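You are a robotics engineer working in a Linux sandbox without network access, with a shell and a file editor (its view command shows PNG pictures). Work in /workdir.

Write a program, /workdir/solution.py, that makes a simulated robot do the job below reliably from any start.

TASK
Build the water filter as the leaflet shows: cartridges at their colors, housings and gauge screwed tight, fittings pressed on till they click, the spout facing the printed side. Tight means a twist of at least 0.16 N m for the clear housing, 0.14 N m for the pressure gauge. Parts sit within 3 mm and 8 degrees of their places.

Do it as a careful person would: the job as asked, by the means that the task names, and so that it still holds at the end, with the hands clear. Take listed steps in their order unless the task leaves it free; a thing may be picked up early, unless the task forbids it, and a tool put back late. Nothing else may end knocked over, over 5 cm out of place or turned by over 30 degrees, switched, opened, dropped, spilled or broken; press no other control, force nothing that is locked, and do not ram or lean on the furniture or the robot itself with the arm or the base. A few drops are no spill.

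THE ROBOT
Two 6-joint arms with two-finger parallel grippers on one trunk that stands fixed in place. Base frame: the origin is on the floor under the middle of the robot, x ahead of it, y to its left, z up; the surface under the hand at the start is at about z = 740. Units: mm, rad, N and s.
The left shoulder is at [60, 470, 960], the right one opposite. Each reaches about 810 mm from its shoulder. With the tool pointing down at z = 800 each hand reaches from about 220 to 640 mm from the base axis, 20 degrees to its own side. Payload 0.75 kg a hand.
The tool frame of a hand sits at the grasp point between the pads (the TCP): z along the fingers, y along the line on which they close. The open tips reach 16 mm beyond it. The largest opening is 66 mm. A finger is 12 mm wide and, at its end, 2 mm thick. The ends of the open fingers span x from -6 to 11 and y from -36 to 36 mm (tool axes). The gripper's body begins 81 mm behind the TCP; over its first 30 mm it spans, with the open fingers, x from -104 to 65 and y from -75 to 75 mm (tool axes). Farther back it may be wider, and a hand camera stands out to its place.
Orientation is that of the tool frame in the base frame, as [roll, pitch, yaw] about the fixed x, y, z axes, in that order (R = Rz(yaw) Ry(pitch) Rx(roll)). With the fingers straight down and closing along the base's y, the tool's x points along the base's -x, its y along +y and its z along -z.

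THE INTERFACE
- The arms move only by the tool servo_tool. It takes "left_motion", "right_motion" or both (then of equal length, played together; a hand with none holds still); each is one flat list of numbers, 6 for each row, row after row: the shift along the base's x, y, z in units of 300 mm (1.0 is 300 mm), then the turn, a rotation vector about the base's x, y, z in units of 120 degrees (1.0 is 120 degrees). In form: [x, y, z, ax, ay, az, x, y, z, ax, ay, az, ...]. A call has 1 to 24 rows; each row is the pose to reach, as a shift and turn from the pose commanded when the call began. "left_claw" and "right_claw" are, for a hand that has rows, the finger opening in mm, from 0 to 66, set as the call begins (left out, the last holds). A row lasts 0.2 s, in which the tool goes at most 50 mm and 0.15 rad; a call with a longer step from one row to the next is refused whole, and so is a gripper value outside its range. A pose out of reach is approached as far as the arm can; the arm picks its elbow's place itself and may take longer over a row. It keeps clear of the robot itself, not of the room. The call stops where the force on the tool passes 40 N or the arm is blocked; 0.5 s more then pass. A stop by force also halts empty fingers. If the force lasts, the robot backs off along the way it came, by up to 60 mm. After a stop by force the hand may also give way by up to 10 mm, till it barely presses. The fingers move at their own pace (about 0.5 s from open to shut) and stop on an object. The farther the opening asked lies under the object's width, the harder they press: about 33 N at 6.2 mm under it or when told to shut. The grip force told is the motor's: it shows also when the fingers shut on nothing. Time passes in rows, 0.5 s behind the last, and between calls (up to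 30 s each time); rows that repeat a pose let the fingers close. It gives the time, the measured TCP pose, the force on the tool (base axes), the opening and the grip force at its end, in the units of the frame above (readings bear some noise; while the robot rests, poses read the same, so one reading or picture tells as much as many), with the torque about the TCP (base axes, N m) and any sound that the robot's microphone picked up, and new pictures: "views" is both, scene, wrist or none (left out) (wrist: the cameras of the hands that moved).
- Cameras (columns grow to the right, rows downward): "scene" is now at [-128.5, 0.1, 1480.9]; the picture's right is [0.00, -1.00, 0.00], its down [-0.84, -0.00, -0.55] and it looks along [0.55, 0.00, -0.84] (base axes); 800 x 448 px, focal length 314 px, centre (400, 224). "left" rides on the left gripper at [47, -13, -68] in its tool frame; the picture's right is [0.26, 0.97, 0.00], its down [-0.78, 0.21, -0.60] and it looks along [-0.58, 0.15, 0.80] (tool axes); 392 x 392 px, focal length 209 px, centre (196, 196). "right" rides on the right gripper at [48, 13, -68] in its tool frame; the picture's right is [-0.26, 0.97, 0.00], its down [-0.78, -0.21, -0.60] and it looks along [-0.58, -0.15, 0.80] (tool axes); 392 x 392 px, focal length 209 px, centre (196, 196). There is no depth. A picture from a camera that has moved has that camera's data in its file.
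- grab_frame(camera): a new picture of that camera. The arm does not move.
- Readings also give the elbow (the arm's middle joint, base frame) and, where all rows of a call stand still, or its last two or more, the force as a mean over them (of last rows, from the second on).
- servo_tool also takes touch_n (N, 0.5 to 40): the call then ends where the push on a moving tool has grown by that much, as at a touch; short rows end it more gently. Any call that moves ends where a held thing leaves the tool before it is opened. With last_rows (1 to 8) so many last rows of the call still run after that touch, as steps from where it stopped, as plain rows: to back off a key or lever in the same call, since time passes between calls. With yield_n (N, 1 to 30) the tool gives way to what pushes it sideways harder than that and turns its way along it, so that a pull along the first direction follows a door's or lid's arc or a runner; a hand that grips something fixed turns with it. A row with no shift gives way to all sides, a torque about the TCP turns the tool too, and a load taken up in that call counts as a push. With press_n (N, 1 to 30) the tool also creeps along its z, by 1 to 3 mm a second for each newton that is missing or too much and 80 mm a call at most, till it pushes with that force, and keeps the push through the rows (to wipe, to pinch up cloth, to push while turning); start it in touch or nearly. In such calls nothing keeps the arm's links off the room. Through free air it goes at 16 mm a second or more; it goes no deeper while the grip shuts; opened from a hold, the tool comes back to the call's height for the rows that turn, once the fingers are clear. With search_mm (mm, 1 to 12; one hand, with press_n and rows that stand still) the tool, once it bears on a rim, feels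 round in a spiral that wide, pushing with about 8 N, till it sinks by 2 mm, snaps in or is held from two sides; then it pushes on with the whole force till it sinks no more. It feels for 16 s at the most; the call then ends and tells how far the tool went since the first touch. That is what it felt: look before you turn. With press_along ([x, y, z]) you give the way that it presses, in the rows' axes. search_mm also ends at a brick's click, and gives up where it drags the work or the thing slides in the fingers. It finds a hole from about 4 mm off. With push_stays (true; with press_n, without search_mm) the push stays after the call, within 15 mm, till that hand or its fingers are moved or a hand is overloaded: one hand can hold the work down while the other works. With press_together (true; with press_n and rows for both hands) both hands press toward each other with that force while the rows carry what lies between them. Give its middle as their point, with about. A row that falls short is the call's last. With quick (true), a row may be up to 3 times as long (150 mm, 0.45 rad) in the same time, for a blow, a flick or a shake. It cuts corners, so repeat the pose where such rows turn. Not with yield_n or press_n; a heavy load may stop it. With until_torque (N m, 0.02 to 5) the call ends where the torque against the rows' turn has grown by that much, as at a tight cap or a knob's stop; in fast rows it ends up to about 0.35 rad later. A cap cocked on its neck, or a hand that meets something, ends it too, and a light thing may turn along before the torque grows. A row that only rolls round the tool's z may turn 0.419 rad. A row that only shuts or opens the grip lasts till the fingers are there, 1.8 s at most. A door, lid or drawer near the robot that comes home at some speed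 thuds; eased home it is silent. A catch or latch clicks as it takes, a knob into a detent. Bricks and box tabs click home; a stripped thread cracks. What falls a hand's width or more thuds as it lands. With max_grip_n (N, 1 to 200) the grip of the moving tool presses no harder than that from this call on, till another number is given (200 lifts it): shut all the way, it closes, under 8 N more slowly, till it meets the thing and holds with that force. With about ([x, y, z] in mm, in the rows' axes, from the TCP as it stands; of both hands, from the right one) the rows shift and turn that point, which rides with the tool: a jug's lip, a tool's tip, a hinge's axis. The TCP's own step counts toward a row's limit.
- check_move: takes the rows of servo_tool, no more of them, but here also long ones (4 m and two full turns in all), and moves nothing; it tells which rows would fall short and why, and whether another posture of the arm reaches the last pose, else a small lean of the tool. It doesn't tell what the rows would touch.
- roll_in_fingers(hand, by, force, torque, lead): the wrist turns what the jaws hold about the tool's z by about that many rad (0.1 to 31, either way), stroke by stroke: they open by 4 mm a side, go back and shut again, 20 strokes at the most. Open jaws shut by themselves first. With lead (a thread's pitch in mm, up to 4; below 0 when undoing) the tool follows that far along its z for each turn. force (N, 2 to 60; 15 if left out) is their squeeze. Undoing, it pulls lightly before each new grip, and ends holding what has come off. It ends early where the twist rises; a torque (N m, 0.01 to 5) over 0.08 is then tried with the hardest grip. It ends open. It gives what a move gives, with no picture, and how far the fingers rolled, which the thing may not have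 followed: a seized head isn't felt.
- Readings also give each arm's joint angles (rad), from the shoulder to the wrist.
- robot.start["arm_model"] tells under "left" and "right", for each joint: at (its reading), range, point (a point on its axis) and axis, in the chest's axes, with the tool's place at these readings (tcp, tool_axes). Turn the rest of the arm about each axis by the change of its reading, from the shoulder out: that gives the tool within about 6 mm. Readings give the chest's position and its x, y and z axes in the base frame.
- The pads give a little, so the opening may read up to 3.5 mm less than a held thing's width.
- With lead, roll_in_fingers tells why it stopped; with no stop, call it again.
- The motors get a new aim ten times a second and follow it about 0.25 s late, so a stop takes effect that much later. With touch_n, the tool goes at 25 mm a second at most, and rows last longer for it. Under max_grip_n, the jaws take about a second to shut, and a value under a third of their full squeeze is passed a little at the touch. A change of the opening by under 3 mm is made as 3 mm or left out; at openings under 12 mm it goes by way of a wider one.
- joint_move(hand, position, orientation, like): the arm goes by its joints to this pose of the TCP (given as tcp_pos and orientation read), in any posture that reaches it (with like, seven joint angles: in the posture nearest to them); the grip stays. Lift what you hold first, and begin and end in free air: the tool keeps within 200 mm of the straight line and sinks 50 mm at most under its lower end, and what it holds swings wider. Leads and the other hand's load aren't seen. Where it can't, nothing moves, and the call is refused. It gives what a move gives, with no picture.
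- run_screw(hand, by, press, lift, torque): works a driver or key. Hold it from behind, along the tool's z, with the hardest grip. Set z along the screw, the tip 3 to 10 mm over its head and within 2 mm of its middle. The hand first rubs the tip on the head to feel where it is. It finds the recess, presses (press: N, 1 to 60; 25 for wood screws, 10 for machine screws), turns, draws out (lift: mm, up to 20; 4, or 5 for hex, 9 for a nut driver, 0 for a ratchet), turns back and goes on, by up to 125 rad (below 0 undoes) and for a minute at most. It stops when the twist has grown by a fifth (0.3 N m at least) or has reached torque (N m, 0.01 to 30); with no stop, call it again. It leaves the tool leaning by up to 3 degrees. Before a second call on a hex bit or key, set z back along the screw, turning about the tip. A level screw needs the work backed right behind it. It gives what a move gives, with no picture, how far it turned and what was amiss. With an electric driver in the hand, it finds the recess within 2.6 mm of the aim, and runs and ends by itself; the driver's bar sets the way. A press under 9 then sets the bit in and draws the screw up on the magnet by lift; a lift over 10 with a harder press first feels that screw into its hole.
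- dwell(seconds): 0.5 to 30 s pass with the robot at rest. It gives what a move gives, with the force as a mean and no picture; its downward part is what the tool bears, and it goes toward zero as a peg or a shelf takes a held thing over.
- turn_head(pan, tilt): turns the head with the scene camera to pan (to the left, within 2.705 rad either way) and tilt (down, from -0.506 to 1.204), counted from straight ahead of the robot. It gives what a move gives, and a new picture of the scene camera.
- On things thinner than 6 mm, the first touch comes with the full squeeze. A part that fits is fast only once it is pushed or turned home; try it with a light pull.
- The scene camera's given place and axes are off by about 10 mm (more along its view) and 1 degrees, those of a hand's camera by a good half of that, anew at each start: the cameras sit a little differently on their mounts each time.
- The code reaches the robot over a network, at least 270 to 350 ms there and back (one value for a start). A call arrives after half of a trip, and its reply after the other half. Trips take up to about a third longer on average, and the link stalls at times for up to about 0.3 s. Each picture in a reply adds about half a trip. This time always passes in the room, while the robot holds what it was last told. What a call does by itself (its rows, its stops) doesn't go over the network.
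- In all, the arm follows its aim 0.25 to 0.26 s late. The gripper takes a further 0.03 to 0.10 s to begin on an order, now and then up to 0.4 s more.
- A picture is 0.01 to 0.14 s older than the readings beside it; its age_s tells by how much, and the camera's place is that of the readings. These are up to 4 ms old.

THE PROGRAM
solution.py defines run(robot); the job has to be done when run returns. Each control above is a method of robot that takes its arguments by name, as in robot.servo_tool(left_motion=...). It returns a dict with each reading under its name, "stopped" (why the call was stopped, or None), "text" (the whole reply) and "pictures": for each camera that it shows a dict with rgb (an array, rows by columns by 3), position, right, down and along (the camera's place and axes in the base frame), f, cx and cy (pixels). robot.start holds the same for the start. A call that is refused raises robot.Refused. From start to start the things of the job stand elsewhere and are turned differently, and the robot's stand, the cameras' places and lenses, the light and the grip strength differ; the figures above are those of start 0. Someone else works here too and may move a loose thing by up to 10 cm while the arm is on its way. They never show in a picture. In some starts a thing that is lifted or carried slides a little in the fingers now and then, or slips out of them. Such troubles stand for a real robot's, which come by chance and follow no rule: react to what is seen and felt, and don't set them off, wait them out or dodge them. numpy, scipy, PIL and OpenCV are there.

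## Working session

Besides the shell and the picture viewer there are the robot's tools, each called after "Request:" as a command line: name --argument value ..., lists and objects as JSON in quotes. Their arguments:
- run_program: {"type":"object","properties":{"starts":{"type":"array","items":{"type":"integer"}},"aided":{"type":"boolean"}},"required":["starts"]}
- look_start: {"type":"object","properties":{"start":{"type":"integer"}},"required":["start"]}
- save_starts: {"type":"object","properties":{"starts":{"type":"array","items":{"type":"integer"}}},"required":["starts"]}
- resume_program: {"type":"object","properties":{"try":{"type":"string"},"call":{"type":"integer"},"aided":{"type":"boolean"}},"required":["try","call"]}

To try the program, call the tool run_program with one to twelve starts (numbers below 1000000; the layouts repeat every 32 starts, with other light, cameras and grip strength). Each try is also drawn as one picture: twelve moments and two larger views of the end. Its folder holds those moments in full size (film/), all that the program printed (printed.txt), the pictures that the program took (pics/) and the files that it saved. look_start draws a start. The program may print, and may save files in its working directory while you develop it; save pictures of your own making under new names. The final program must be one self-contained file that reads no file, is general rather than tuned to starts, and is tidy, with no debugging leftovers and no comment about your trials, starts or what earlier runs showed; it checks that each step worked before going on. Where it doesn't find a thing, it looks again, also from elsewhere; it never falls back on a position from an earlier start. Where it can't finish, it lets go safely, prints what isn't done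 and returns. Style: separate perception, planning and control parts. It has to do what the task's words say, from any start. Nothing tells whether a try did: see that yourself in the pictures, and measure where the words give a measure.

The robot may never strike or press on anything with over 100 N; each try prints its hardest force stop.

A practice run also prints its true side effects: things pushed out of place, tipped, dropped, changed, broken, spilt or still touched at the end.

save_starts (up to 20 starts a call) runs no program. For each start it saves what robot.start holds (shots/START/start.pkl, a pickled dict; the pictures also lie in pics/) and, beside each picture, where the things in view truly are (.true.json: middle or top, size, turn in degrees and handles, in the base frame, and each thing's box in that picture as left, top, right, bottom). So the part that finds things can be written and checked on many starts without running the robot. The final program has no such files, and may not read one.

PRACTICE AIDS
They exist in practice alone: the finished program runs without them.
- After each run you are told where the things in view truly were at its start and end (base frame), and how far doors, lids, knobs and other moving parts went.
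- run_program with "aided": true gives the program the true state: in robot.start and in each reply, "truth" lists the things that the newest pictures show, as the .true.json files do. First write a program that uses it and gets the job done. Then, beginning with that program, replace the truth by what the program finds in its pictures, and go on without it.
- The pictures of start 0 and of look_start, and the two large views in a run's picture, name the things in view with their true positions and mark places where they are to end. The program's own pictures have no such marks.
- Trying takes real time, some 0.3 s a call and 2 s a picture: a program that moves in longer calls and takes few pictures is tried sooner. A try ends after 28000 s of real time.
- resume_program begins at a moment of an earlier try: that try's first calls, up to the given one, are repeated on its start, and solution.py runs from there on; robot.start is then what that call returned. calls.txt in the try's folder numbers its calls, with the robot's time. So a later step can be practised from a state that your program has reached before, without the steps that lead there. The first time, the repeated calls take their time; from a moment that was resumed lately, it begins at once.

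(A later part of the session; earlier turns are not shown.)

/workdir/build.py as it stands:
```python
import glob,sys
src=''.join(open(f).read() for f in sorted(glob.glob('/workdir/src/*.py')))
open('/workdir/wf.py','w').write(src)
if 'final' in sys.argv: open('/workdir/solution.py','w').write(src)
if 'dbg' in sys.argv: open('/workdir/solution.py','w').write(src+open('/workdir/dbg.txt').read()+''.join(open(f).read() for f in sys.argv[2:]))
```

```bash
cd /workdir && cat src/32_planner.py
```

```text
LEAST_WRIST_BEND, MOST_WRIST_BEND = 0.25, 2.12


@dataclass
class Move:
    """One pick and place. `turn` picks one of the part's poses that are alike; `rest` is None if it goes on the base."""
    hand: str
    grasp: Grasp
    turn: np.ndarray
    target: np.ndarray
    rest: int
    cost: float


@dataclass
class Clearing:
    """An area that a part is to be put out of, marked by pieces, and the pose that the base is going to have."""
    pieces: list
    base: np.ndarray


def built(base, places):
    """The pieces of a base at this pose that carries the parts of these places."""
    return [(solid, base) for solid in BASE.solids] + [
        (solid, base @ place.mount(place.lodge)) for place in places for solid in place.kind.solids]


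class Planner:
    """Chooses hands, grasps, resting spots and ways. `restlessness` blurs the costs, so that what failed is not repeated."""
    REGRASP_COST = 2.5

    def __init__(self, world):
        self.world, self.calibration = world, world.calibration
        self.dice, self.restlessness = np.random.default_rng(0), 0.0

    def relief(self, *without):
        return Relief(self.world.pieces(without))

    def pose_costs(self, hand, T, opening, relief, rise=25.0, lean_weight=1.0, slack=0.0):
        """The cost of working with the tool at each pose, entered from `rise` above and with `slack` of reach to spare."""
        flat = T.reshape(-1, 4, 4)
        outward = flat[:, :2, 3] - SHOULDER[hand][:2, 3]
        stretched = pose(*(slack * outward.T / length(outward))) @ flat if slack else flat
        costs = np.where(lean(flat) < 95 * DEG, lean_weight * (lean(flat) / 0.8) ** 2 + (flat[:, 2, 1] / 0.4) ** 2, np.inf)
        for height, back in ((0, 0), (rise, 0), (4, HOVER)):
            alive = np.flatnonzero(np.isfinite(costs))
            costs[alive] += posture_cost(self.calibration.joints(hand, raised(backed(stretched[alive], back), height))) / 3
        alive = np.flatnonzero(np.isfinite(costs))
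        costs[alive] += np.array([np.inf, 1.2, 0.5, 0])[relief.room(flat[alive], opening)]
        costs += self.restlessness * (self.dice.random() + self.dice.random(len(costs)))
        return costs.reshape(T.shape[:-2])

    def grasp_costs(self, kind, poses, relief, skew=0.0, **options):
        """Costs for part poses of any shape, with two more axes: hand and grasp."""
        return np.stack([np.stack([self.pose_costs(hand, swivelled(poses @ grasp.tool, skew), grasp.opening, relief, **options)
                                   for grasp in grasps_of(kind)], -1) for hand in HANDS], -2)

    def pick_costs(self, thing, relief):
        """The grasp costs of a loose part, and how much askew the fingers have to close on it if they can't do so squarely."""
        poses = raised(thing.pose, 3.0 * (thing.rest is None)) @ thing.kind.turns
        for skews in ([0.0], [-20 * DEG, 20 * DEG]):
            best = min(((self.grasp_costs(thing.kind, poses, relief, skew), skew) for skew in skews), key=lambda item: item[0].min())
            if np.isfinite(best[0]).any():
                break
        return best

    def free_spots(self, kind, rest, relief):
        """Spots on the table with room for a part, spread out and at all turns, and the cost of their crowding."""
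        outline = carry(kind.rests[rest], kind.vertices).astype(np.float32)
        outline = outline[ConvexHull(outline[:, :2]).vertices]
        outline = np.linspace(outline, np.roll(outline, 1, 0), 4, endpoint=False).reshape(-1, 3)
        outline = outline[np.unique(np.round(outline[:, :2] / 15), axis=0, return_index=True)[1]]
        grid = np.array(list(product(np.arange(250, 680, 15.0), np.arange(-600, 601, 15.0))))
        gaps = cv2.distanceTransform((relief.heights == 0).astype(np.uint8), cv2.DIST_L2, 5) * relief.CELL
        spots, rooms = [], []
        for yaw in np.linspace(0, 2 * np.pi, 18 if len(kind.yaws(kind.rests[rest])) > 1 else 1, endpoint=False):
            points = carry(on_table(*grid.T, yaw), np.vstack([outline, outline / 2]))
            room = gaps[tuple(np.moveaxis(relief.cells(points), -1, 0))].min(1) * self.world.lies_on_table(points, 30).all(1)
            while room.max() > 22:
                x, y = grid[room.argmax()]
                spots.append(on_table(x, y, yaw))
                rooms.append(room.max())
                room[length(grid - (x, y)) < 0.25 * abs(y) + 35] = 0
        return np.reshape(spots, (-1, 4, 4)), (1 - np.array(rooms) / 70).clip(0)

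    def resting_costs(self, thing, rest, relief):
        """New poses to put a part down in (spot, alike) and the costs of holding it there."""
        kind = thing.kind
        spots, crowding = self.free_spots(kind, rest, relief)
        new = (rest != thing.rest) | (length(spots[:, :2, 3] - thing.spot[:2, 3]) > 12)
        states = kind.alike(spots[new] @ kind.rests[rest], 24 if rest == 0 else 4)
        wobble = 8.0 * (kind is SPOUT and rest == 0)
        return states, self.grasp_costs(kind, states, relief, slack=6.0) + crowding[new].reshape(-1, 1, 1, 1) + wobble

    def transfer(self, thing, place, postures, clearing=None):
        """The first move of the cheapest way to get a part to its place, by way of the table where that is better.

        With a clearing, that move has to end on the table, outside of it. A part that has tumbled is set upright first.
        """
        kind, grasps, turns, around = thing.kind, grasps_of(thing.kind), thing.kind.turns, self.relief(thing)
        picks, skew = self.pick_costs(thing, around)
        if np.isinf(picks).all():
            return None
        for h, hand in enumerate(HANDS):
            q = self.calibration.joints(hand, thing.pose @ turns[:, None] @ np.array([grasp.tool for grasp in grasps]))
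            picks[:, h] += 0.05 * np.nan_to_num(np.abs(q - postures[hand])[..., 3:].sum(-1))
        seats = kind.alike((clearing.base if clearing else self.world.base.pose) @ place.mount(place.release))
        inserts = self.grasp_costs(kind, seats, Relief([]) if clearing else around, lean_weight=4.0,
                                   rise=place.entry - place.release + 20)
        inserts[..., [not grasp.final for grasp in grasps]] = np.inf
        usual = thing.rest in range(kind.usual)
        onward, by_table, tables = inserts.min(0), np.full(inserts.shape[1:], np.inf), []
        options = [(onward, seats[inserts.argmin(0)], None)] if usual and not (clearing or skew) else []
        relief = Relief(self.world.pieces([thing]) + clearing.pieces) if clearing else around
        for rest in range(kind.usual if usual else len(kind.rests)):
            if options and min((picks.min(0) + ends).min() for ends, _, _ in options) < (9 if rest else self.REGRASP_COST):
                break
            tables.append(self.resting_costs(thing, rest, relief))
            for table_rest, (states, costs) in [*enumerate(tables)] * 3:
                if len(states):
                    worth = (costs + (onward if table_rest < kind.usual else by_table)).min((1, 2, 3), keepdims=True)
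                    puts = (costs + worth.clip(0, 30 if clearing else np.inf) + self.REGRASP_COST).reshape(-1, *onward.shape)
                    options.append((puts.min(0), states.reshape(-1, 4, 4)[puts.argmin(0)], table_rest))
                    onward, by_table = np.minimum(onward, puts.min(0)), np.minimum(by_table, puts.min(0))
        totals = picks.min(0) + np.reshape([ends for ends, _, _ in options], (-1, *onward.shape))
        for k, h, g in np.argwhere(np.isfinite(totals))[np.argsort(totals[np.isfinite(totals)])[:20]]:
            _, targets, rest = options[k]
            hand, tool = HANDS[h], grasps[g].tool
            turn = inverse(thing.pose) @ swivelled(thing.pose @ turns[picks[:, h, g].argmin()] @ tool, skew) @ inverse(tool)
            over = raised(targets[h, g], 20 if rest is not None else place.entry - place.release + 15)
            if self.route(hand, *self.calibration.joints(hand, np.array([thing.pose @ turn, over]) @ tool), around,
                          grasps[g].width, carry(inverse(tool), kind.skin)) is not None:
                return Move(hand, grasps[g], turn, targets[h, g], rest, totals[k, h, g])
        return None

    def refuge(self, hand, start, thing, held, opening):
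        """Where a hand can put down the part that it holds: its pose there and its rest; None if nowhere."""
        kind, relief, options = thing.kind, self.relief(thing), []
        for rest, resting in enumerate(kind.rests):
            spots, crowding = self.free_spots(kind, rest, relief)
            states = kind.alike(spots @ resting)
            costs = self.pose_costs(hand, states @ inverse(held), opening, relief) + crowding[:, None]
            costs += 10 * (rest >= kind.usual)
            options += [(costs[k], states[k], rest) for k in zip(*np.nonzero(np.isfinite(costs)))]
        for _, target, rest in sorted(options, key=lambda item: item[0])[:20]:
            goal = self.calibration.joints(hand, raised(target, 20) @ inverse(held))
            if self.route(hand, start, goal, relief, opening, carry(held, kind.skin)) is not None:
                return target, rest
        return None

    def can_take(self, thing, relief):
        return np.isfinite(self.pick_costs(thing, relief)[0]).any()

    def hemmed_in(self, base, places):
        """The loose parts that the base, standing at this pose, would keep the hands from when their turn comes."""
        last = {place.kind: k for k, place in enumerate(places)}
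        return [thing for thing in self.world.loose() if length(thing.pose[:2, 3] - base[:2, 3]) < 380
                and not self.can_take(thing, Relief(self.world.leaflet.pieces + built(base, places[:last[thing.kind]])))]

    def obstacle(self, thing):
        """A loose part whose removal would let a hand get at the thing, or help to; None if there is none."""
        near = sorted((other for other in self.world.loose() if other is not thing),
                      key=lambda other: length(other.pose[:2, 3] - thing.pose[:2, 3]))[:6]
        for count in range(1, len(near) + 1):
            if self.can_take(thing, self.relief(thing, *near[:count])):
                return near[count - 1]
        return None

    def best_way(self, ways, opening, relief, **options):
        """Of ways (each a series of tool poses) the one that suits best: the hand and the way's number, or None."""
        costs = np.array([self.pose_costs(hand, ways, opening, relief, **options).sum(1) for hand in HANDS])
        h, k = np.unravel_index(costs.argmin(), costs.shape)
        return (HANDS[h], k) if np.isfinite(costs[h, k]) else None

    def swivelling(self, place):
        """The hand and grasp to turn the spout on its port, its pose on the base, and the turn that there is room for."""
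        grasps = [replace(grasp, tool=rot_z(offset * DEG) @ grasp.tool)
                  for grasp in grasps_of(SPOUT) if grasp.final for offset in (-5, 0, 5)]
        mount, tools = place.seat @ rot_z(-place.turn_left), np.array([[grasp.tool] for grasp in grasps])
        for most in np.array([30, 12, 6, 3]) * DEG:
            turn = np.clip(place.turn_left, -most, most)
            found = self.best_way(self.world.base.pose @ mount @ rot_z(np.array([0, turn])) @ tools,
                                  grasps[0].opening, self.relief(place.part))
            if found is not None:
                return found[0], grasps[found[1]], mount, turn
        return None

    def screwing(self, head, opening, relief):
        """The hand, and the range of its last joint, to turn a part whose head is at this point (tool straight down)."""
        best = (0, None)
        for hand in HANDS:
            q = np.tile(self.calibration.joints(hand, pose(*head) @ rot_y(np.pi)), (31, 1))
            q[:, 5] = np.linspace(-150, 150, 31) * DEG
            if np.isfinite(posture_cost(q[15])):
                free = relief.room(self.calibration.tool(hand, q), opening) > 0
                edges = np.flatnonzero(np.diff(np.r_[0, free, 0])).reshape(-1, 2)
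                for first, end in edges[np.diff(edges)[:, 0] > 6]:
                    best = max(best, (end - first + 10 / (1 + posture_cost(q[15])), (hand, q[first, 5], q[end - 1, 5])),
                               key=lambda item: item[0])
        return best[1]

    # ---- ways

    def lifted(self, hand, q, height, radius):
        """Postures from q straight up by `height`, drawn in where the arm would get too stretched, then to `radius`."""
        T, shoulder = self.calibration.tool(hand, q), self.calibration.shoulder(hand)[:3, 3]
        wrist = T[:3, 3] - HAND_LENGTH * T[:3, 2] - shoulder
        rises = np.r_[np.arange(12, min(height, 40), 12), np.arange(45, height, 30), height]
        radii = np.minimum(length(wrist[:2]), np.sqrt(max(597, length(wrist)) ** 2 - (wrist[2] + rises) ** 2))
        rises, radii = np.r_[rises, height], np.r_[radii, min(radii[-1], radius)]
        shifts = np.outer(radii / length(wrist[:2]) - 1, wrist[:2])
        way = np.vstack([q, self.calibration.joints(hand, pose(*shifts.T, rises) @ T)])
        way[:, 4] = way[:, 4].clip(None, max(q[4], MOST_WRIST_BEND))
        return way

    def route(self, hand, start, goal, relief, opening, load=None):
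        """Postures that lead from start to goal over all things; `load` are points of a held part (tool frame)."""
        points = np.vstack([finger_points(round(opening)), BODY_POINTS] + ([] if load is None else [load]))
        lowest = [carry(self.calibration.tool(hand, q), points)[:, 2].min() for q in (start, goal)]
        far = length(forward(start)[:2, 3] - forward(goal)[:2, 3]) > 150
        heights, least_bend = np.roll(np.arange(30, 280, 30), -3 * far), min(LEAST_WRIST_BEND, start[4] - 0.05)
        for margin, radius, cruise in product((25, 12), (600, 430, 300), TABLE_Z + heights):
            up, down = (self.lifted(hand, q, max(cruise - z, 0), radius) for q, z in zip((start, goal), lowest))
            across = np.linspace(up[-1], down[-1], 30)
            if not ((across > JOINT_LOW) & (across < JOINT_HIGH)).all() or np.vstack([up, down])[:, 4].min() < least_bend:
                continue
            ends = np.vstack([np.r_[np.linspace(way[-2], way[-1], 8), way[way[:, 4] == MOST_WRIST_BEND]] for way in (up, down)])
            if (relief.clear(carry(self.calibration.tool(hand, across), points), margin, margin).all()
                    and relief.clear(carry(self.calibration.tool(hand, ends), points), margin / 2).all()):
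                way = np.vstack([up, up[-1:], down[-1:], down[::-1]])
                return way[np.r_[True, length(np.diff(way, axis=0)) > 1e-4]][1:]
        return None

    def lookout(self, hand, work, thing):
        """A posture near the working pose from which the hand's camera sees the thing well, from above."""
        best, mount, relief = (-np.inf, None), self.calibration.mount(hand), self.relief()
        points = carry(thing.pose, thing.kind.skin)
        top = max(points[:, 2].max(), TABLE_Z + thing.kind.height * (thing.doubt >= UNCONFIRMED))
        for swing, back, rise in product((0, 25, 50), (55, 90, 130), (0, 25, 50, 90)):
            T = raised(backed(work @ rot_y(-swing * DEG), back), rise)
            q = self.calibration.joints(hand, T)
            seen, sight = carry(inverse(T @ mount), points), points.mean(0) - (T @ mount)[:3, 3]
            above = carry(T, finger_points(MAX_OPENING))[:, 2].min() > top + 12
            if above and np.isfinite(posture_cost(q)) and relief.room(T[None], MAX_OPENING)[0] > 1:
                score = (np.mean((np.abs(seen[:, :2]) < 0.85 * seen[:, 2:]).all(1)) - (back + rise + swing) / 600
                         + min(-sight[2] / length(sight), 0.85) + self.restlessness * self.dice.random() / 2)
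                best = max(best, (score, q), key=lambda item: item[0])
        return best[1]

    def viewpoints(self, hand, point, relief, distances=(260, 420), count=1200):
        """Safe postures, high over the table, from which the hand's camera looks at a point."""
        dice, mount = np.random.default_rng(1), self.calibration.mount(hand)
        offset = point - SHOULDER[hand][:3, 3]
        T = (rot_z(np.arctan2(offset[1], offset[0]) + dice.uniform(-1, 1, count))
             @ rot_y(np.pi - dice.uniform(0, 0.9, count)) @ rot_z(dice.uniform(-2.8, 2.8, count)))
        sight = carry(T @ mount, (0, 0.22, 1)) - (T @ mount)[:, :3, 3]
        T = pose(*(point - sight * dice.uniform(*distances, (count, 1)) - (T @ mount)[:, :3, 3]).T) @ T
        q = self.calibration.joints(hand, T)
        points = carry(T, np.vstack([finger_points(MAX_OPENING), BODY_POINTS])[::3])
        return q[(posture_cost(q) < 1.5) & (sight[:, 2] < -0.65) & relief.clear(points, 40, 165)]

    def outlooks(self, point, distance, slant=0.0, count=1):
        """Hands and postures that see a point from different sides, about that far off and that much from the vertical."""
        relief = self.relief()
        options = [(hand, q) for hand in HANDS for q in self.viewpoints(hand, point, relief, (0.8 * distance, 1.6 * distance))]
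        if not options:
            return []
        rays = np.array([self.calibration.camera(hand, q)[:3, 3] for hand, q in options]) - point
        sights = rays / length(rays)[:, None]
        hidden = ~relief.clear(point + sights[:, None, None] * np.arange(15, 200, 5)[:, None, None], 4)
        costs = (np.abs(np.arccos(sights[:, 2]) - slant) + np.abs(length(rays) / distance - 1) + hidden.sum(1) / 5
                 + [length(SHOULDER[hand][:3, 3] - point) / 1000 for hand, _ in options]
                 + self.restlessness * self.dice.random(len(options)) / 2)
        chosen = []
        for _ in range(count):
            k = costs.argmin()
            chosen.append(options[k])
            costs += 3 * (1 - length(sights - sights[k]) / 0.8).clip(0)
        return chosen

    def calibration_postures(self, hand, relief, count):
        """Views of the base that together tell most about the arm's errors."""
        candidates = self.viewpoints(hand, carry(self.calibration.base, (0, 0, PLATE_TOP)), relief)[:120]
        weights = [self.calibration.sensitivity(lambda: self.calibration.camera(hand, q)) / np.repeat((0.5, 0.003), 3)[:, None]
                   for q in candidates]
        covariance, chosen = np.diag(Calibration.PRIOR ** 2), []
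        for _ in range(min(count, len(candidates))):
            k = np.argmax([np.linalg.det(np.eye(6) + A @ covariance @ A.T) for A in weights])
            A = weights[k]
            covariance = covariance - covariance @ A.T @ np.linalg.solve(np.eye(6) + A @ covariance @ A.T, A @ covariance)
            chosen.append(candidates[k])
        return sorted(chosen, key=lambda q: q[5])

    # ---- where the base should stand

    def base_costs(self, bases, places):
        """How hard the open steps would be with the base at each of these poses."""
        total = np.zeros(len(bases))
        for place in places:
            at = carry(bases, (*place.xy, 0))
            total += ((290 - at[:, 0]).clip(0) / 20) ** 2
            total += ((110 - np.abs(carry(inverse(self.world.leaflet.pose), at)[:, 0])).clip(0) / 40) ** 2
            if place.kind is SPOUT:
                tools = [rot_z(turn * DEG) @ grasp.tool for grasp in grasps_of(SPOUT) for turn in (-8, 0, 8)
                         if grasp.final and grasp.tool[1, 2] < 0 and abs(grasp.tool[0, 2]) < 0.01]
                poses, relief = bases[:, None] @ place.mount(place.release) @ tools, Relief(self.world.leaflet.pieces)
                total += 2 * np.min([self.pose_costs(hand, poses, 56, relief, 40, 0) for hand in HANDS], (0, 2)).clip(0, 25)
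                continue
            sources = [thing.pose[:2, 3] for thing in self.world.loose(place.kind)]
            upright = 520 if place.kind is HOUSING else 545
            limit = upright + {HOUSING: 42, GAUGE: 25}.get(place.kind, 130)
            costs = []
            for hand in HANDS:
                shoulder = SHOULDER[hand][:2, 3]
                reach = length(at[:, :2] - shoulder)
                relay = np.mean([np.clip((length(source - shoulder) - 580) / 60, 0, 2.5) for source in sources] or [0])
                costs.append(((reach - upright + 15).clip(0) / 60) ** 2 + relay * (1 if place.kind.usual == 1 else 0.4)
                             + (reach > limit) * (15 + (reach - limit) / 10))
            total += np.min(costs, 0)
        corners = carry(bases, [(x, y, 0) for x in (-150, 150) for y in (-68, 68)])
        return np.where((self.world.lies_on_table(corners, 12) & (corners[..., 0] > 215)).all(1), total, 1e4)

    def base_drags(self, places):
        """Ways to drag the base to a better place: (poses on the way, parts that are in the way), best first."""
        base, shifts = self.calibration.base, np.arange(-260, 261, 20.0)
        steps = np.array(list(product(shifts, shifts, np.arange(-120, 121, 10) * DEG)))
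        pivot = carry(base, (*POSTS[1], 0))

        def dragged(step):
            return pose(*pivot) @ pose(step[..., 0], step[..., 1]) @ rot_z(step[..., 2]) @ pose(*-pivot) @ base

        gains = min(self.base_costs(base[None], places)[0], 300) - self.base_costs(dragged(steps), places) - (
            3 + length(steps[:, :2]) / 100 + 1.5 * np.abs(steps[:, 2]))
        things = self.world.loose() + [self.world.leaflet]
        skins = [carry(thing.pose, thing.kind.skin) for thing in things]
        skins = [skin[skin[:, 2] < skin[:, 2].min() + 80][:, :3] for skin in skins]
        skins = [skin[np.unique(np.round(skin[:, :2] / 10), axis=0, return_index=True)[1]] for skin in skins]
        firsts = np.cumsum([0] + [len(skin) for skin in skins[:-1]])
        points = np.vstack(skins)
        needed = np.minimum(base_gaps(base[None], points)[0] - 3, 18)
        ranked = []
        for k in np.argsort(-gains)[:2500]:
            if gains[k] <= max([0] + sorted(item[0] for item in ranked)[-40:-39]):
                break
            way = dragged(steps[k] * np.linspace(0, 1, 9)[:, None])
            hit = np.add.reduceat((base_gaps(way, points) < needed).any(0), firsts) > 0
            blockers = [thing for thing, flag in zip(things, hit) if flag]
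            if not hit[-1] and gains[k] > 3 * len(blockers):
                ranked.append((gains[k] - 3 * len(blockers), way, blockers))
        return [item[1:] for item in sorted(ranked, key=lambda item: -item[0])[:40]]

    def base_grasp(self, way, without):
        """The hand and grasp to drag the base along these poses, or None."""
        grasps = grasps_of(BASE)
        tools = np.array([grasp.tool for grasp in grasps])
        here, around = self.relief(*without), self.relief(self.world.base, *without)
        costs = np.array([self.pose_costs(hand, way[0] @ tools, MAX_OPENING, here) for hand in HANDS])
        costs += np.abs(carry(tools, PAD)[:, 0]) / 40
        for h, hand in enumerate(HANDS):
            alive = np.flatnonzero(np.isfinite(costs[h]))
            poses = way[::2, None] @ tools[alive]
            q = np.nan_to_num(self.calibration.joints(hand, poses))
            costs[h, alive] += self.pose_costs(hand, poses, MAX_OPENING, around).mean(0) + 6 * (1.05 - q[..., 2].min(0)).clip(0)
            costs[h, alive[(np.abs(np.diff(q, axis=0)) > 1).any((0, 2))]] = np.inf
        h, g = np.unravel_index(costs.argmin(), costs.shape)
        return (HANDS[h], grasps[g]) if np.isfinite(costs[h, g]) else None


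def base_gaps(bases, points):
    """Distances of points from the base plate, for each of its poses."""
    beyond = np.abs(carry(inverse(bases), points)[..., :2]) - (150, 68)
    return length(beyond.clip(0)) + beyond.max(-1).clip(None, 0)
```

```bash
cd /workdir && python3 build.py final && python3 lint.py; wc -l solution.py; grep -n -i -E 'debug|truth|pickle|open\(|start [0-9]|trial' solution.py; tail -5 solution.py; md5sum solution.py; cp solution.py final_048.py; df -h /workdir | tail -1
```

```text
unused local angles drum
unused local scale drum
unused local levels ring_solids
unused local arc ring_solids
unused local grid edge_offsets
unused local angles right_end
unused local z right_end
unused local others fit
unused local solids askew
unused local blur askew
unused local doubt askew
unused local tilts grasps_of
unused local top pushes_of
unused local behind pushes_of
unused local hand grasp_costs
unused local last hemmed_in
unused local poses base_costs
unused local relief base_costs
unused local here base_grasp
unused local start send
unused local postures plan
attrs? {'from_matrix', 'from_euler', 'Refused', 'as_matrix', 'simplices', 'equations', 'as_euler', 'as_rotvec'}
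long []
2640 solution.py
1947:    def open(self, opening):
2134:                    arm.open(min(arm.width + 12, MAX_OPENING))
2346:        arm.open(opening)
2579:        arm.open(0.6 * opening)
2583:        arm.open(opening)
2621:                        arm.open(opening)
2625:            arm.open(opening)
        return arm.twisting() > 0.75 * SCREW_TORQUE


def run(robot):
    Job(robot).run()
2b4585dd235fe331d9a9d3aabadc8061  solution.py
/dev/vda        252G   17G   65G  20% /
```

Request:
run_program --starts '[128,129,130,131,132,133,134,135,136,137,138,139]' --aided false

```text
start 128: the program ran to its end; ended at 2669 s after 1521 calls; force stops 0; side effects: none; picture: runs/048_start128/film.png
truly, at the start (base frame, mm): filter base middle [432.0, 57.0, 775.0], turned -90.0 degrees; rubber seal middle [306.0, 459.0, 744.0], turned -147.0 degrees; white cartridge middle [601.0, 367.0, 785.0], turned 104.0 degrees; blue centering cap middle [289.0, 189.0, 748.0], turned -48.0 degrees; rubber seal middle [408.0, 413.0, 744.0], turned 44.0 degrees; black cartridge middle [635.0, 476.0, 785.0], turned 85.0 degrees; blue centering cap middle [351.0, 335.0, 748.0], turned -115.0 degrees; rubber seal middle [271.0, 365.0, 744.0], turned 120.0 degrees; orange cartridge middle [609.0, 170.0, 785.0], turned -153.0 degrees; blue centering cap middle [513.0, 328.0, 748.0], turned 21.0 degrees; inlet elbow middle [235.0, 102.0, 749.0], turned -106.0 degrees; red port cap middle [288.0, 48.0, 749.0], turned -126.0 degrees; green flow knob middle [309.0, -224.0, 751.0], turned -172.0 degrees; pressure gauge middle [396.0, -260.0, 756.0], turned 146.0 degrees; clear housing middle [599.0, -63.0, 768.0], turned 103.0 degrees; clear housing middle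 [666.0, -195.0, 768.0], turned -10.0 degrees
truly, at the end (base frame, mm): filter base middle [435.0, 190.0, 775.0], turned -110.0 degrees; white cartridge middle [491.0, 263.0, 834.0], turned 99.0 degrees; black cartridge middle [461.0, 180.0, 834.0], turned 49.0 degrees; orange cartridge middle [431.0, 97.0, 834.0], turned -175.0 degrees; inlet elbow middle [440.0, 330.0, 781.0], turned -110.0 degrees; red port cap middle [394.0, 205.0, 776.0], turned -104.0 degrees; green flow knob middle [372.0, 147.0, 777.0], turned 153.0 degrees; pressure gauge middle [415.0, 263.0, 782.0], turned -174.0 degrees; clear housing middle [430.0, 97.0, 832.0], turned 36.0 degrees; clear housing middle [461.0, 180.0, 832.0], turned -5.0 degrees; clear housing middle [492.0, 262.0, 832.0], turned -61.0 degrees; chrome spout middle [334.0, 95.0, 833.0], turned -109.0 degrees
Mishap: stopped in row 7 (right hand): the held thing left the tool; the commanded pose is now the measured one
The filter is built.

start 129: the program ran to its end; ended at 2953 s after 1638 calls; force stops 0; side effects: none; picture: runs/048_start129/film.png
truly, at the start (base frame, mm): filter base middle [479.0, -22.0, 775.0], turned 90.0 degrees; rubber seal middle [359.0, 66.0, 744.0], turned -109.0 degrees; white cartridge middle [670.0, 235.0, 785.0], turned -91.0 degrees; blue centering cap middle [622.0, 14.0, 748.0], turned 171.0 degrees; rubber seal middle [412.0, 159.0, 744.0], turned -4.0 degrees; black cartridge middle [638.0, 517.0, 785.0], turned -148.0 degrees; blue centering cap middle [506.0, 291.0, 748.0], turned 7.0 degrees; rubber seal middle [359.0, 215.0, 744.0], turned 110.0 degrees; orange cartridge middle [526.0, 219.0, 785.0], turned 51.0 degrees; blue centering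 cap middle [630.0, 370.0, 748.0], turned 87.0 degrees; inlet elbow middle [341.0, -77.0, 749.0], turned 48.0 degrees; red port cap middle [455.0, -232.0, 749.0], turned -111.0 degrees; green flow knob middle [346.0, 2.0, 751.0], turned 5.0 degrees; pressure gauge middle [579.0, -228.0, 756.0], turned 129.0 degrees; clear housing middle [633.0, -126.0, 768.0], turned 176.0 degrees; clear housing middle [728.0, -257.0, 768.0], turned -133.0 degrees
truly, at the end (base frame, mm): filter base middle [461.0, 237.0, 775.0], turned 91.0 degrees; white cartridge middle [435.0, 149.0, 834.0], turned -121.0 degrees; black cartridge middle [432.0, 237.0, 834.0], turned -176.0 degrees; orange cartridge middle [431.0, 325.0, 834.0], turned 111.0 degrees; inlet elbow middle [508.0, 105.0, 781.0], turned 91.0 degrees; green flow knob middle [503.0, 300.0, 777.0], turned 36.0 degrees; clear housing middle [435.0, 148.0, 832.0], turned -13.0 degrees; clear housing middle [431.0, 324.0, 832.0], turned 2.0 degrees; clear housing middle [433.0, 236.0, 832.0], turned -29.0 degrees; chrome spout middle [520.0, 363.0, 833.0], turned 95.0 degrees
Mishap: the rubber seal of stage 3 does not sit well
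The filter is built.

start 130: the program ran to its end; ended at 3231 s after 1697 calls; force stops 0; side effects: none; picture: runs/048_start130/film.png
truly, at the start (base frame, mm): filter base middle [483.0, 32.0, 775.0], turned -11.0 degrees; rubber seal middle [337.0, 189.0, 744.0], turned 138.0 degrees; white cartridge middle [436.0, 535.0, 785.0], turned 54.0 degrees; blue centering cap middle [479.0, 275.0, 748.0], turned 50.0 degrees; rubber seal middle [399.0, 189.0, 744.0], turned 178.0 degrees; black cartridge middle [661.0, 556.0, 785.0], turned -9.0 degrees; blue centering cap middle [363.0, 299.0, 748.0], turned 68.0 degrees; rubber seal middle [546.0, 669.0, 744.0], turned 33.0 degrees; orange cartridge middle [619.0, 349.0, 785.0], turned 136.0 degrees; blue centering cap middle [323.0, 570.0, 748.0], turned -141.0 degrees; inlet elbow middle [459.0, 207.0, 749.0], turned -16.0 degrees; red port cap middle [292.0, -270.0, 749.0], turned -154.0 degrees; green flow knob middle [324.0, -192.0, 751.0], turned -170.0 degrees; pressure gauge middle [435.0, -110.0, 756.0], turned -16.0 degrees; clear housing middle [706.0, -150.0, 768.0], turned 137.0 degrees; clear housing middle [545.0, -154.0, 768.0], turned -75.0 degrees
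truly, at the end (base frame, mm): filter base middle [352.0, -3.0, 775.0], turned 84.0 degrees; white cartridge middle [315.0, -89.0, 834.0], turned 123.0 degrees; black cartridge middle [324.0, 0.0, 834.0], turned -77.0 degrees; orange cartridge middle [334.0, 88.0, 834.0], turned 84.0 degrees; inlet elbow middle [382.0, -140.0, 781.0], turned 84.0 degrees; red port cap middle [396.0, -8.0, 776.0], turned -164.0 degrees; green flow knob middle [402.0, 54.0, 777.0], turned 17.0 degrees; pressure gauge middle [390.0, -70.0, 782.0], turned 67.0 degrees; clear housing middle [333.0, 87.0, 832.0], turned -96.0 degrees; clear housing middle [315.0, -88.0, 832.0], turned 25.0 degrees; clear housing middle [324.0, -1.0, 832.0], turned 9.0 degrees; chrome spout middle [426.0, 114.0, 833.0], turned 87.0 degrees
Mishap: a pose is out of reach
The filter is built.

start 131: the program ran to its end; ended at 3109 s after 1700 calls; force stops 0; side effects: none; picture: runs/048_start131/film.png
truly, at the start (base frame, mm): filter base middle [429.0, -41.0, 775.0], turned 175.0 degrees; rubber seal middle [589.0, 182.0, 744.0], turned -179.0 degrees; white cartridge middle [389.0, 231.0, 785.0], turned -54.0 degrees; blue centering cap middle [269.0, 103.0, 748.0], turned 14.0 degrees; rubber seal middle [426.0, 349.0, 744.0], turned -48.0 degrees; black cartridge middle [266.0, 304.0, 785.0], turned 88.0 degrees; blue centering cap middle [523.0, 255.0, 748.0], turned -27.0 degrees; rubber seal middle [272.0, 230.0, 744.0], turned 73.0 degrees; orange cartridge middle [497.0, 165.0, 785.0], turned -12.0 degrees; blue centering cap middle [518.0, 345.0, 748.0], turned -41.0 degrees; inlet elbow middle [361.0, -155.0, 749.0], turned -10.0 degrees; red port cap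 middle [245.0, -256.0, 749.0], turned 28.0 degrees; green flow knob middle [288.0, -187.0, 751.0], turned -142.0 degrees; pressure gauge middle [502.0, -337.0, 756.0], turned -65.0 degrees; clear housing middle [554.0, -209.0, 768.0], turned 50.0 degrees; clear housing middle [651.0, -329.0, 768.0], turned -170.0 degrees
truly, at the end (base frame, mm): filter base middle [336.0, 32.0, 775.0], turned 79.0 degrees; white cartridge middle [292.0, -50.0, 834.0], turned -94.0 degrees; black cartridge middle [309.0, 37.0, 834.0], turned 78.0 degrees; orange cartridge middle [325.0, 124.0, 834.0], turned 51.0 degrees; inlet elbow middle [354.0, -107.0, 781.0], turned 79.0 degrees; red port cap middle [379.0, 24.0, 776.0], turned -102.0 degrees; green flow knob middle [391.0, 85.0, 777.0], turned 75.0 degrees; pressure gauge middle [368.0, -37.0, 782.0], turned -31.0 degrees; clear housing middle [325.0, 124.0, 832.0], turned -101.0 degrees; clear housing middle [308.0, 37.0, 832.0], turned -21.0 degrees; clear housing middle [292.0, -49.0, 832.0], turned -11.0 degrees; chrome spout middle [420.0, 143.0, 833.0], turned 81.0 degrees
Mishap: the fingers missed the blue cap
Mishap: stopped in row 4 (right hand): the held thing left the tool; the commanded pose is now the measured one
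Mishap: stopped in row 10 (left hand): the held thing left the tool; the commanded pose is now the measured one
Mishap: stopped in row 5 (left hand): the held thing left the tool; the commanded pose is now the measured one
The filter is built.

start 132: the program ran to its end; ended at 2767 s after 1555 calls; force stops 0; side effects: none; picture: runs/048_start132/film.png
truly, at the start (base frame, mm): filter base middle [523.0, 120.0, 775.0], turned -92.0 degrees; rubber seal middle [657.0, 518.0, 744.0], turned 173.0 degrees; white cartridge middle [343.0, 369.0, 785.0], turned 178.0 degrees; blue centering cap middle [522.0, 448.0, 748.0], turned 21.0 degrees; rubber seal middle [437.0, 370.0, 744.0], turned 133.0 degrees; black cartridge middle [395.0, 479.0, 785.0], turned 2.0 degrees; blue centering cap middle [390.0, 236.0, 748.0], turned -153.0 degrees; rubber seal middle [313.0, 219.0, 744.0], turned 38.0 degrees; orange cartridge middle [542.0, 321.0, 785.0], turned 146.0 degrees; blue centering cap middle [359.0, 554.0, 748.0], turned -95.0 degrees; inlet elbow middle [354.0, 77.0, 749.0], turned -113.0 degrees; red port cap middle [587.0, -379.0, 749.0], turned -92.0 degrees; green flow knob middle [587.0, -269.0, 751.0], turned 177.0 degrees; pressure gauge middle [390.0, -101.0, 756.0], turned 74.0 degrees; clear housing middle [537.0, -83.0, 768.0], turned 175.0 degrees; clear housing middle [684.0, -195.0, 768.0], turned 58.0 degrees
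truly, at the end (base frame, mm): filter base middle [504.0, 231.0, 775.0], turned -111.0 degrees; white cartridge middle [561.0, 304.0, 834.0], turned 173.0 degrees; black cartridge middle [531.0, 222.0, 834.0], turned -19.0 degrees; orange cartridge middle [499.0, 140.0, 834.0], turned 128.0 degrees; inlet elbow middle [510.0, 371.0, 781.0], turned -111.0 degrees; red port cap middle [463.0, 247.0, 776.0], turned 53.0 degrees; green flow knob middle [441.0, 189.0, 777.0], turned -143.0 degrees; pressure gauge middle [485.0, 305.0, 782.0], turned -66.0 degrees; clear housing middle [562.0, 304.0, 832.0], turned -3.0 degrees; clear housing middle [500.0, 139.0, 832.0], turned 21.0 degrees; clear housing middle [531.0, 222.0, 832.0], turned -25.0 degrees; chrome spout middle [403.0, 137.0, 833.0], turned -108.0 degrees
The filter is built.

start 133: the program ran to its end; ended at 3217 s after 1571 calls; force stops 0; side effects: none; picture: runs/048_start133/film.png
truly, at the start (base frame, mm): filter base middle [498.0, 158.0, 775.0], turned 88.0 degrees; rubber seal middle [306.0, 224.0, 744.0], turned -114.0 degrees; white cartridge middle [578.0, 425.0, 785.0], turned 167.0 degrees; blue centering cap middle [426.0, 389.0, 748.0], turned -157.0 degrees; rubber seal middle [341.0, 329.0, 744.0], turned 37.0 degrees; black cartridge middle [668.0, 489.0, 785.0], turned 129.0 degrees; blue centering cap middle [373.0, 159.0, 748.0], turned 98.0 degrees; rubber seal middle [336.0, 428.0, 744.0], turned 52.0 degrees; orange cartridge middle [661.0, 291.0, 785.0], turned 37.0 degrees; blue centering cap middle [382.0, 543.0, 748.0], turned 109.0 degrees; inlet elbow middle [292.0, 95.0, 749.0], turned 75.0 degrees; red port cap middle [371.0, 74.0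, 749.0], turned 23.0 degrees; green flow knob middle [379.0, -3.0, 751.0], turned 65.0 degrees; pressure gauge middle [403.0, -75.0, 756.0], turned -178.0 degrees; clear housing middle [587.0, -69.0, 768.0], turned -158.0 degrees; clear housing middle [644.0, -173.0, 768.0], turned 175.0 degrees
truly, at the end (base frame, mm): filter base middle [478.0, 302.0, 775.0], turned 95.0 degrees; white cartridge middle [457.0, 213.0, 834.0], turned 142.0 degrees; blue centering cap middle [379.0, 644.0, 748.0], turned 144.0 degrees; black cartridge middle [450.0, 300.0, 834.0], turned 104.0 degrees; blue centering cap middle [450.0, 299.0, 882.0], turned 178.0 degrees; orange cartridge middle [442.0, 388.0, 834.0], turned 38.0 degrees; blue centering cap middle [457.0, 213.0, 881.0], turned -51.0 degrees; inlet elbow middle [533.0, 173.0, 781.0], turned 95.0 degrees; red port cap middle [522.0, 306.0, 776.0], turned 58.0 degrees; green flow knob middle [517.0, 368.0, 777.0], turned 129.0 degrees; clear housing middle [587.0, -69.0, 768.0], turned -158.0 degrees; clear housing middle [644.0, -173.0, 768.0], turned 175.0 degrees; clear housing middle [629.0, -302.0, 768.0], turned -30.0 degrees; chrome spout middle [369.0, -348.0, 752.0], turned -125.0 degrees
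Mishap: stopped in row 10 (left hand): the held thing left the tool; the commanded pose is now the measured one
Mishap: the blue cap is not where it was
Not done, or not surely: blue cap of stage 3, clear housing of stage 1, clear housing of stage 2, clear housing of stage 3, spout

start 134: the program ran to its end; ended at 3232 s after 1711 calls; force stops 0; side effects: none; picture: runs/048_start134/film.png
truly, at the start (base frame, mm): filter base middle [370.0, -18.0, 775.0], turned 120.0 degrees; rubber seal middle [370.0, 363.0, 744.0], turned -166.0 degrees; white cartridge middle [366.0, 208.0, 785.0], turned -15.0 degrees; blue centering cap middle [281.0, 256.0, 748.0], turned 158.0 degrees; rubber seal middle [347.0, 288.0, 744.0], turned -158.0 degrees; black cartridge middle [507.0, 336.0, 785.0], turned 95.0 degrees; blue centering cap middle [461.0, 193.0, 748.0], turned 64.0 degrees; rubber seal middle [470.0, 469.0, 744.0], turned 118.0 degrees; orange cartridge middle [585.0, 136.0, 785.0], turned 163.0 degrees; blue centering cap middle [629.0, 341.0, 748.0], turned -168.0 degrees; inlet elbow middle [262.0, -286.0, 749.0], turned 101.0 degrees; red port cap middle [360.0, -450.0, 749.0], turned 6.0 degrees; green flow knob middle [485.0, -419.0, 751.0], turned 44.0 degrees; pressure gauge middle [326.0, -313.0, 756.0], turned -70.0 degrees; clear housing middle [547.0, -230.0, 768.0], turned 0.0 degrees; clear housing middle [498.0, -310.0, 768.0], turned 167.0 degrees
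truly, at the end (base frame, mm): filter base middle [372.0, 1.0, 775.0], turned 75.0 degrees; white cartridge middle [322.0, -77.0, 834.0], turned -29.0 degrees; black cartridge middle [345.0, 8.0, 834.0], turned 42.0 degrees; orange cartridge middle [368.0, 93.0, 834.0], turned 149.0 degrees; inlet elbow middle [380.0, -139.0, 781.0], turned 74.0 degrees; red port cap middle [415.0, -11.0, 776.0], turned -159.0 degrees; green flow knob middle [431.0, 49.0, 777.0], turned 150.0 degrees; pressure gauge middle [398.0, -71.0, 782.0], turned -70.0 degrees; clear housing middle [368.0, 93.0, 832.0], turned -132.0 degrees; clear housing middle [345.0, 8.0, 832.0], turned -16.0 degrees; clear housing middle [322.0, -77.0, 832.0], turned 154.0 degrees; chrome spout middle [464.0, 105.0, 833.0], turned 78.0 degrees
Mishap: the rubber seal of stage 1 does not sit well
Mishap: the rubber seal of stage 3 does not sit well
Mishap: stopped in row 9 (right hand): the held thing left the tool; the commanded pose is now the measured one
The filter is built.

start 135: the program ran to its end; ended at 2522 s after 1424 calls; force stops 0; side effects: none; picture: runs/048_start135/film.png
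truly, at the start (base frame, mm): filter base middle [405.0, 0.0, 775.0], turned -90.0 degrees; rubber seal middle [210.0, -20.0, 744.0], turned -129.0 degrees; white cartridge middle [536.0, 408.0, 785.0], turned -148.0 degrees; blue centering cap middle [279.0, 168.0, 748.0], turned -92.0 degrees; rubber seal middle [531.0, 56.0, 744.0], turned -39.0 degrees; black cartridge middle [395.0, 480.0, 785.0], turned 50.0 degrees; blue centering cap middle [249.0, 53.0, 748.0], turned -30.0 degrees; rubber seal middle [426.0, 308.0, 744.0], turned 46.0 degrees; orange cartridge middle [444.0, 224.0, 785.0], turned -64.0 degrees; blue centering cap middle [362.0, 215.0, 748.0], turned 117.0 degrees; inlet elbow middle [261.0, -419.0, 749.0], turned 130.0 degrees; red port cap middle [271.0, -88.0, 749.0], turned -156.0 degrees; green flow knob middle [237.0, -156.0, 751.0], turned -91.0 degrees; pressure gauge middle [379.0, -280.0, 756.0], turned 125.0 degrees; clear housing middle [477.0, -238.0, 768.0], turned 79.0 degrees; clear housing middle [603.0, -324.0, 768.0], turned -46.0 degrees
truly, at the end (base frame, mm): filter base middle [385.0, 125.0, 775.0], turned -99.0 degrees; white cartridge middle [426.0, 208.0, 834.0], turned -172.0 degrees; black cartridge middle [413.0, 120.0, 834.0], turned 11.0 degrees; orange cartridge middle [400.0, 34.0, 834.0], turned -160.0 degrees; inlet elbow middle [362.0, 263.0, 781.0], turned -99.0 degrees; red port cap middle [342.0, 132.0, 776.0], turned 90.0 degrees; green flow knob middle [333.0, 70.0, 777.0], turned 156.0 degrees; pressure gauge middle [351.0, 193.0, 782.0], turned 27.0 degrees; clear housing middle [426.0, 208.0, 832.0], turned 22.0 degrees; clear housing middle [400.0, 34.0, 832.0], turned -23.0 degrees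; clear housing middle [413.0, 121.0, 832.0], turned 6.0 degrees; chrome spout middle [306.0, 11.0, 833.0], turned -97.0 degrees
The filter is built.

start 136: the program ran to its end; ended at 2624 s after 1485 calls; force stops 0; side effects: none; picture: runs/048_start136/film.png
truly, at the start (base frame, mm): filter base middle [491.0, 57.0, 775.0], turned 69.0 degrees; rubber seal middle [566.0, 282.0, 744.0], turned 41.0 degrees; white cartridge middle [485.0, 462.0, 785.0], turned -145.0 degrees; blue centering cap middle [317.0, 204.0, 748.0], turned -58.0 degrees; rubber seal middle [355.0, 334.0, 744.0], turned 176.0 degrees; black cartridge middle [580.0, 454.0, 785.0], turned 36.0 degrees; blue centering cap middle [272.0, 131.0, 748.0], turned 2.0 degrees; rubber seal middle [353.0, 537.0, 744.0], turned -151.0 degrees; orange cartridge middle [536.0, 380.0, 785.0], turned -95.0 degrees; blue centering cap middle [450.0, 577.0, 748.0], turned 34.0 degrees; inlet elbow middle [323.0, -194.0, 749.0], turned -139.0 degrees; red port cap middle [456.0, -394.0, 749.0], turned -125.0 degrees; green flow knob middle [253.0, 49.0, 751.0], turned -13.0 degrees; pressure gauge middle [392.0, -188.0, 756.0], turned 56.0 degrees; clear housing middle [489.0, -167.0, 805.0], turned 11.0 degrees; clear housing middle [639.0, -219.0, 768.0], turned -177.0 degrees
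truly, at the end (base frame, mm): filter base middle [362.0, 31.0, 775.0], turned 59.0 degrees; white cartridge middle [292.0, -30.0, 834.0], turned 155.0 degrees; black cartridge middle [337.0, 46.0, 834.0], turned -10.0 degrees; orange cartridge middle [384.0, 120.0, 834.0], turned -142.0 degrees; inlet elbow middle [330.0, -105.0, 781.0], turned 59.0 degrees; red port cap middle [399.0, 8.0, 776.0], turned 8.0 degrees; green flow knob middle [431.0, 61.0, 777.0], turned 120.0 degrees; pressure gauge middle [367.0, -45.0, 782.0], turned 9.0 degrees; clear housing middle [292.0, -30.0, 832.0], turned 10.0 degrees; clear housing middle [338.0, 45.0, 832.0], turned 103.0 degrees; clear housing middle [383.0, 121.0, 832.0], turned -106.0 degrees; chrome spout middle [479.0, 105.0, 833.0], turned 60.0 degrees
The filter is built.

start 137: the program ran to its end; ended at 3193 s after 1792 calls; force stops 0; side effects: none; picture: runs/048_start137/film.png
truly, at the start (base frame, mm): filter base middle [502.0, -12.0, 775.0], turned -176.0 degrees; rubber seal middle [534.0, 297.0, 744.0], turned -33.0 degrees; white cartridge middle [458.0, 320.0, 785.0], turned -47.0 degrees; blue centering cap middle [651.0, 146.0, 748.0], turned -126.0 degrees; rubber seal middle [380.0, 410.0, 744.0], turned 7.0 degrees; black cartridge middle [676.0, 314.0, 785.0], turned -109.0 degrees; blue centering cap middle [753.0, 391.0, 748.0], turned 50.0 degrees; rubber seal middle [643.0, 402.0, 744.0], turned -138.0 degrees; orange cartridge middle [521.0, 171.0, 785.0], turned -18.0 degrees; blue centering cap middle [426.0, 153.0, 748.0], turned 59.0 degrees; inlet elbow middle [690.0, -184.0, 749.0], turned 83.0 degrees; red port cap middle [464.0, -318.0, 749.0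], turned 10.0 degrees; green flow knob middle [430.0, -149.0, 751.0], turned 135.0 degrees; pressure gauge middle [408.0, -284.0, 756.0], turned -50.0 degrees; clear housing middle [556.0, -214.0, 768.0], turned 24.0 degrees; clear housing middle [574.0, -311.0, 768.0], turned 3.0 degrees
truly, at the end (base frame, mm): filter base middle [387.0, 113.0, 775.0], turned 86.0 degrees; white cartridge middle [353.0, 27.0, 834.0], turned -81.0 degrees; black cartridge middle [358.0, 115.0, 834.0], turned -142.0 degrees; orange cartridge middle [364.0, 203.0, 834.0], turned -21.0 degrees; inlet elbow middle [422.0, -22.0, 781.0], turned 86.0 degrees; red port cap middle [431.0, 110.0, 776.0], turned 123.0 degrees; green flow knob middle [435.0, 172.0, 777.0], turned 177.0 degrees; clear housing middle [353.0, 27.0, 832.0], turned -49.0 degrees; clear housing middle [359.0, 115.0, 832.0], turned -14.0 degrees; clear housing middle [365.0, 203.0, 832.0], turned 17.0 degrees; chrome spout middle [457.0, 233.0, 833.0], turned 88.0 degrees
Mishap: the rubber seal of stage 3 does not sit well
Mishap: stopped in row 6 (left hand): the held thing left the tool; the commanded pose is now the measured one
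The filter is built.

start 138: the program ran to its end; ended at 2845 s after 1489 calls; force stops 0; side effects: none; picture: runs/048_start138/film.png
truly, at the start (base frame, mm): filter base middle [443.0, -2.0, 775.0], turned 106.0 degrees; rubber seal middle [296.0, 280.0, 744.0], turned -107.0 degrees; white cartridge middle [646.0, 243.0, 785.0], turned 107.0 degrees; blue centering cap middle [607.0, -30.0, 748.0], turned -11.0 degrees; rubber seal middle [654.0, 364.0, 744.0], turned -139.0 degrees; black cartridge middle [664.0, 431.0, 785.0], turned 59.0 degrees; blue centering cap middle [581.0, 448.0, 748.0], turned -35.0 degrees; rubber seal middle [359.0, 321.0, 744.0], turned 76.0 degrees; orange cartridge middle [451.0, 286.0, 785.0], turned -110.0 degrees; blue centering cap middle [356.0, 484.0, 748.0], turned -131.0 degrees; inlet elbow middle [482.0, -232.0, 749.0], turned -84.0 degrees; red port cap middle [723.0, -426.0, 749.0], turned 151.0 degrees; green flow knob middle [363.0, -365.0, 751.0], turned 16.0 degrees; pressure gauge middle [375.0, -268.0, 756.0], turned -169.0 degrees; clear housing middle [598.0, -143.0, 805.0], turned -81.0 degrees; clear housing middle [574.0, -337.0, 768.0], turned -49.0 degrees
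truly, at the end (base frame, mm): filter base middle [360.0, 64.0, 775.0], turned 77.0 degrees; white cartridge middle [313.0, -16.0, 834.0], turned 64.0 degrees; black cartridge middle [333.0, 70.0, 834.0], turned 3.0 degrees; orange cartridge middle [352.0, 155.0, 834.0], turned -139.0 degrees; inlet elbow middle [373.0, -75.0, 781.0], turned 77.0 degrees; red port cap middle [403.0, 54.0, 776.0], turned -135.0 degrees; green flow knob middle [417.0, 114.0, 777.0], turned 138.0 degrees; pressure gauge middle [389.0, -6.0, 782.0], turned 178.0 degrees; clear housing middle [313.0, -16.0, 832.0], turned -49.0 degrees; clear housing middle [353.0, 156.0, 832.0], turned -88.0 degrees; clear housing middle [333.0, 70.0, 832.0], turned -28.0 degrees; chrome spout middle [448.0, 171.0, 833.0], turned 78.0 degrees
Mishap: the green flow knob is not where it was
Mishap: the rubber seal of stage 1 does not sit well
The filter is built.

start 139: the program ran to its end; ended at 2592 s after 1458 calls; force stops 0; side effects: none; picture: runs/048_start139/film.png
truly, at the start (base frame, mm): filter base middle [437.0, 0.0, 775.0], turned -87.0 degrees; rubber seal middle [489.0, 236.0, 744.0], turned -36.0 degrees; white cartridge middle [511.0, 328.0, 785.0], turned -73.0 degrees; blue centering cap middle [294.0, 42.0, 748.0], turned -155.0 degrees; rubber seal middle [360.0, 383.0, 744.0], turned 121.0 degrees; black cartridge middle [643.0, 368.0, 785.0], turned -64.0 degrees; blue centering cap middle [329.0, 311.0, 748.0], turned 173.0 degrees; rubber seal middle [610.0, 206.0, 744.0], turned 156.0 degrees; orange cartridge middle [380.0, 224.0, 785.0], turned 110.0 degrees; blue centering cap middle [437.0, 407.0, 748.0], turned 148.0 degrees; inlet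 elbow middle [462.0, -448.0, 749.0], turned 168.0 degrees; red port cap middle [315.0, -232.0, 749.0], turned -159.0 degrees; green flow knob middle [298.0, -66.0, 751.0], turned 132.0 degrees; pressure gauge middle [382.0, -241.0, 756.0], turned 165.0 degrees; clear housing middle [559.0, -135.0, 768.0], turned 140.0 degrees; clear housing middle [502.0, -348.0, 768.0], turned 41.0 degrees
truly, at the end (base frame, mm): filter base middle [381.0, 167.0, 775.0], turned -67.0 degrees; white cartridge middle [373.0, 259.0, 834.0], turned -96.0 degrees; black cartridge middle [406.0, 179.0, 834.0], turned -86.0 degrees; orange cartridge middle [441.0, 97.0, 834.0], turned 102.0 degrees; inlet elbow middle [289.0, 273.0, 781.0], turned -67.0 degrees; red port cap middle [340.0, 150.0, 776.0], turned -2.0 degrees; green flow knob middle [364.0, 93.0, 777.0], turned 124.0 degrees; pressure gauge middle [316.0, 208.0, 782.0], turned 84.0 degrees; clear housing middle [407.0, 178.0, 832.0], turned 92.0 degrees; clear housing middle [373.0, 259.0, 832.0], turned 8.0 degrees; clear housing middle [441.0, 97.0, 832.0], turned 7.0 degrees; chrome spout middle [372.0, 28.0, 833.0], turned -65.0 degrees
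The filter is built.
```

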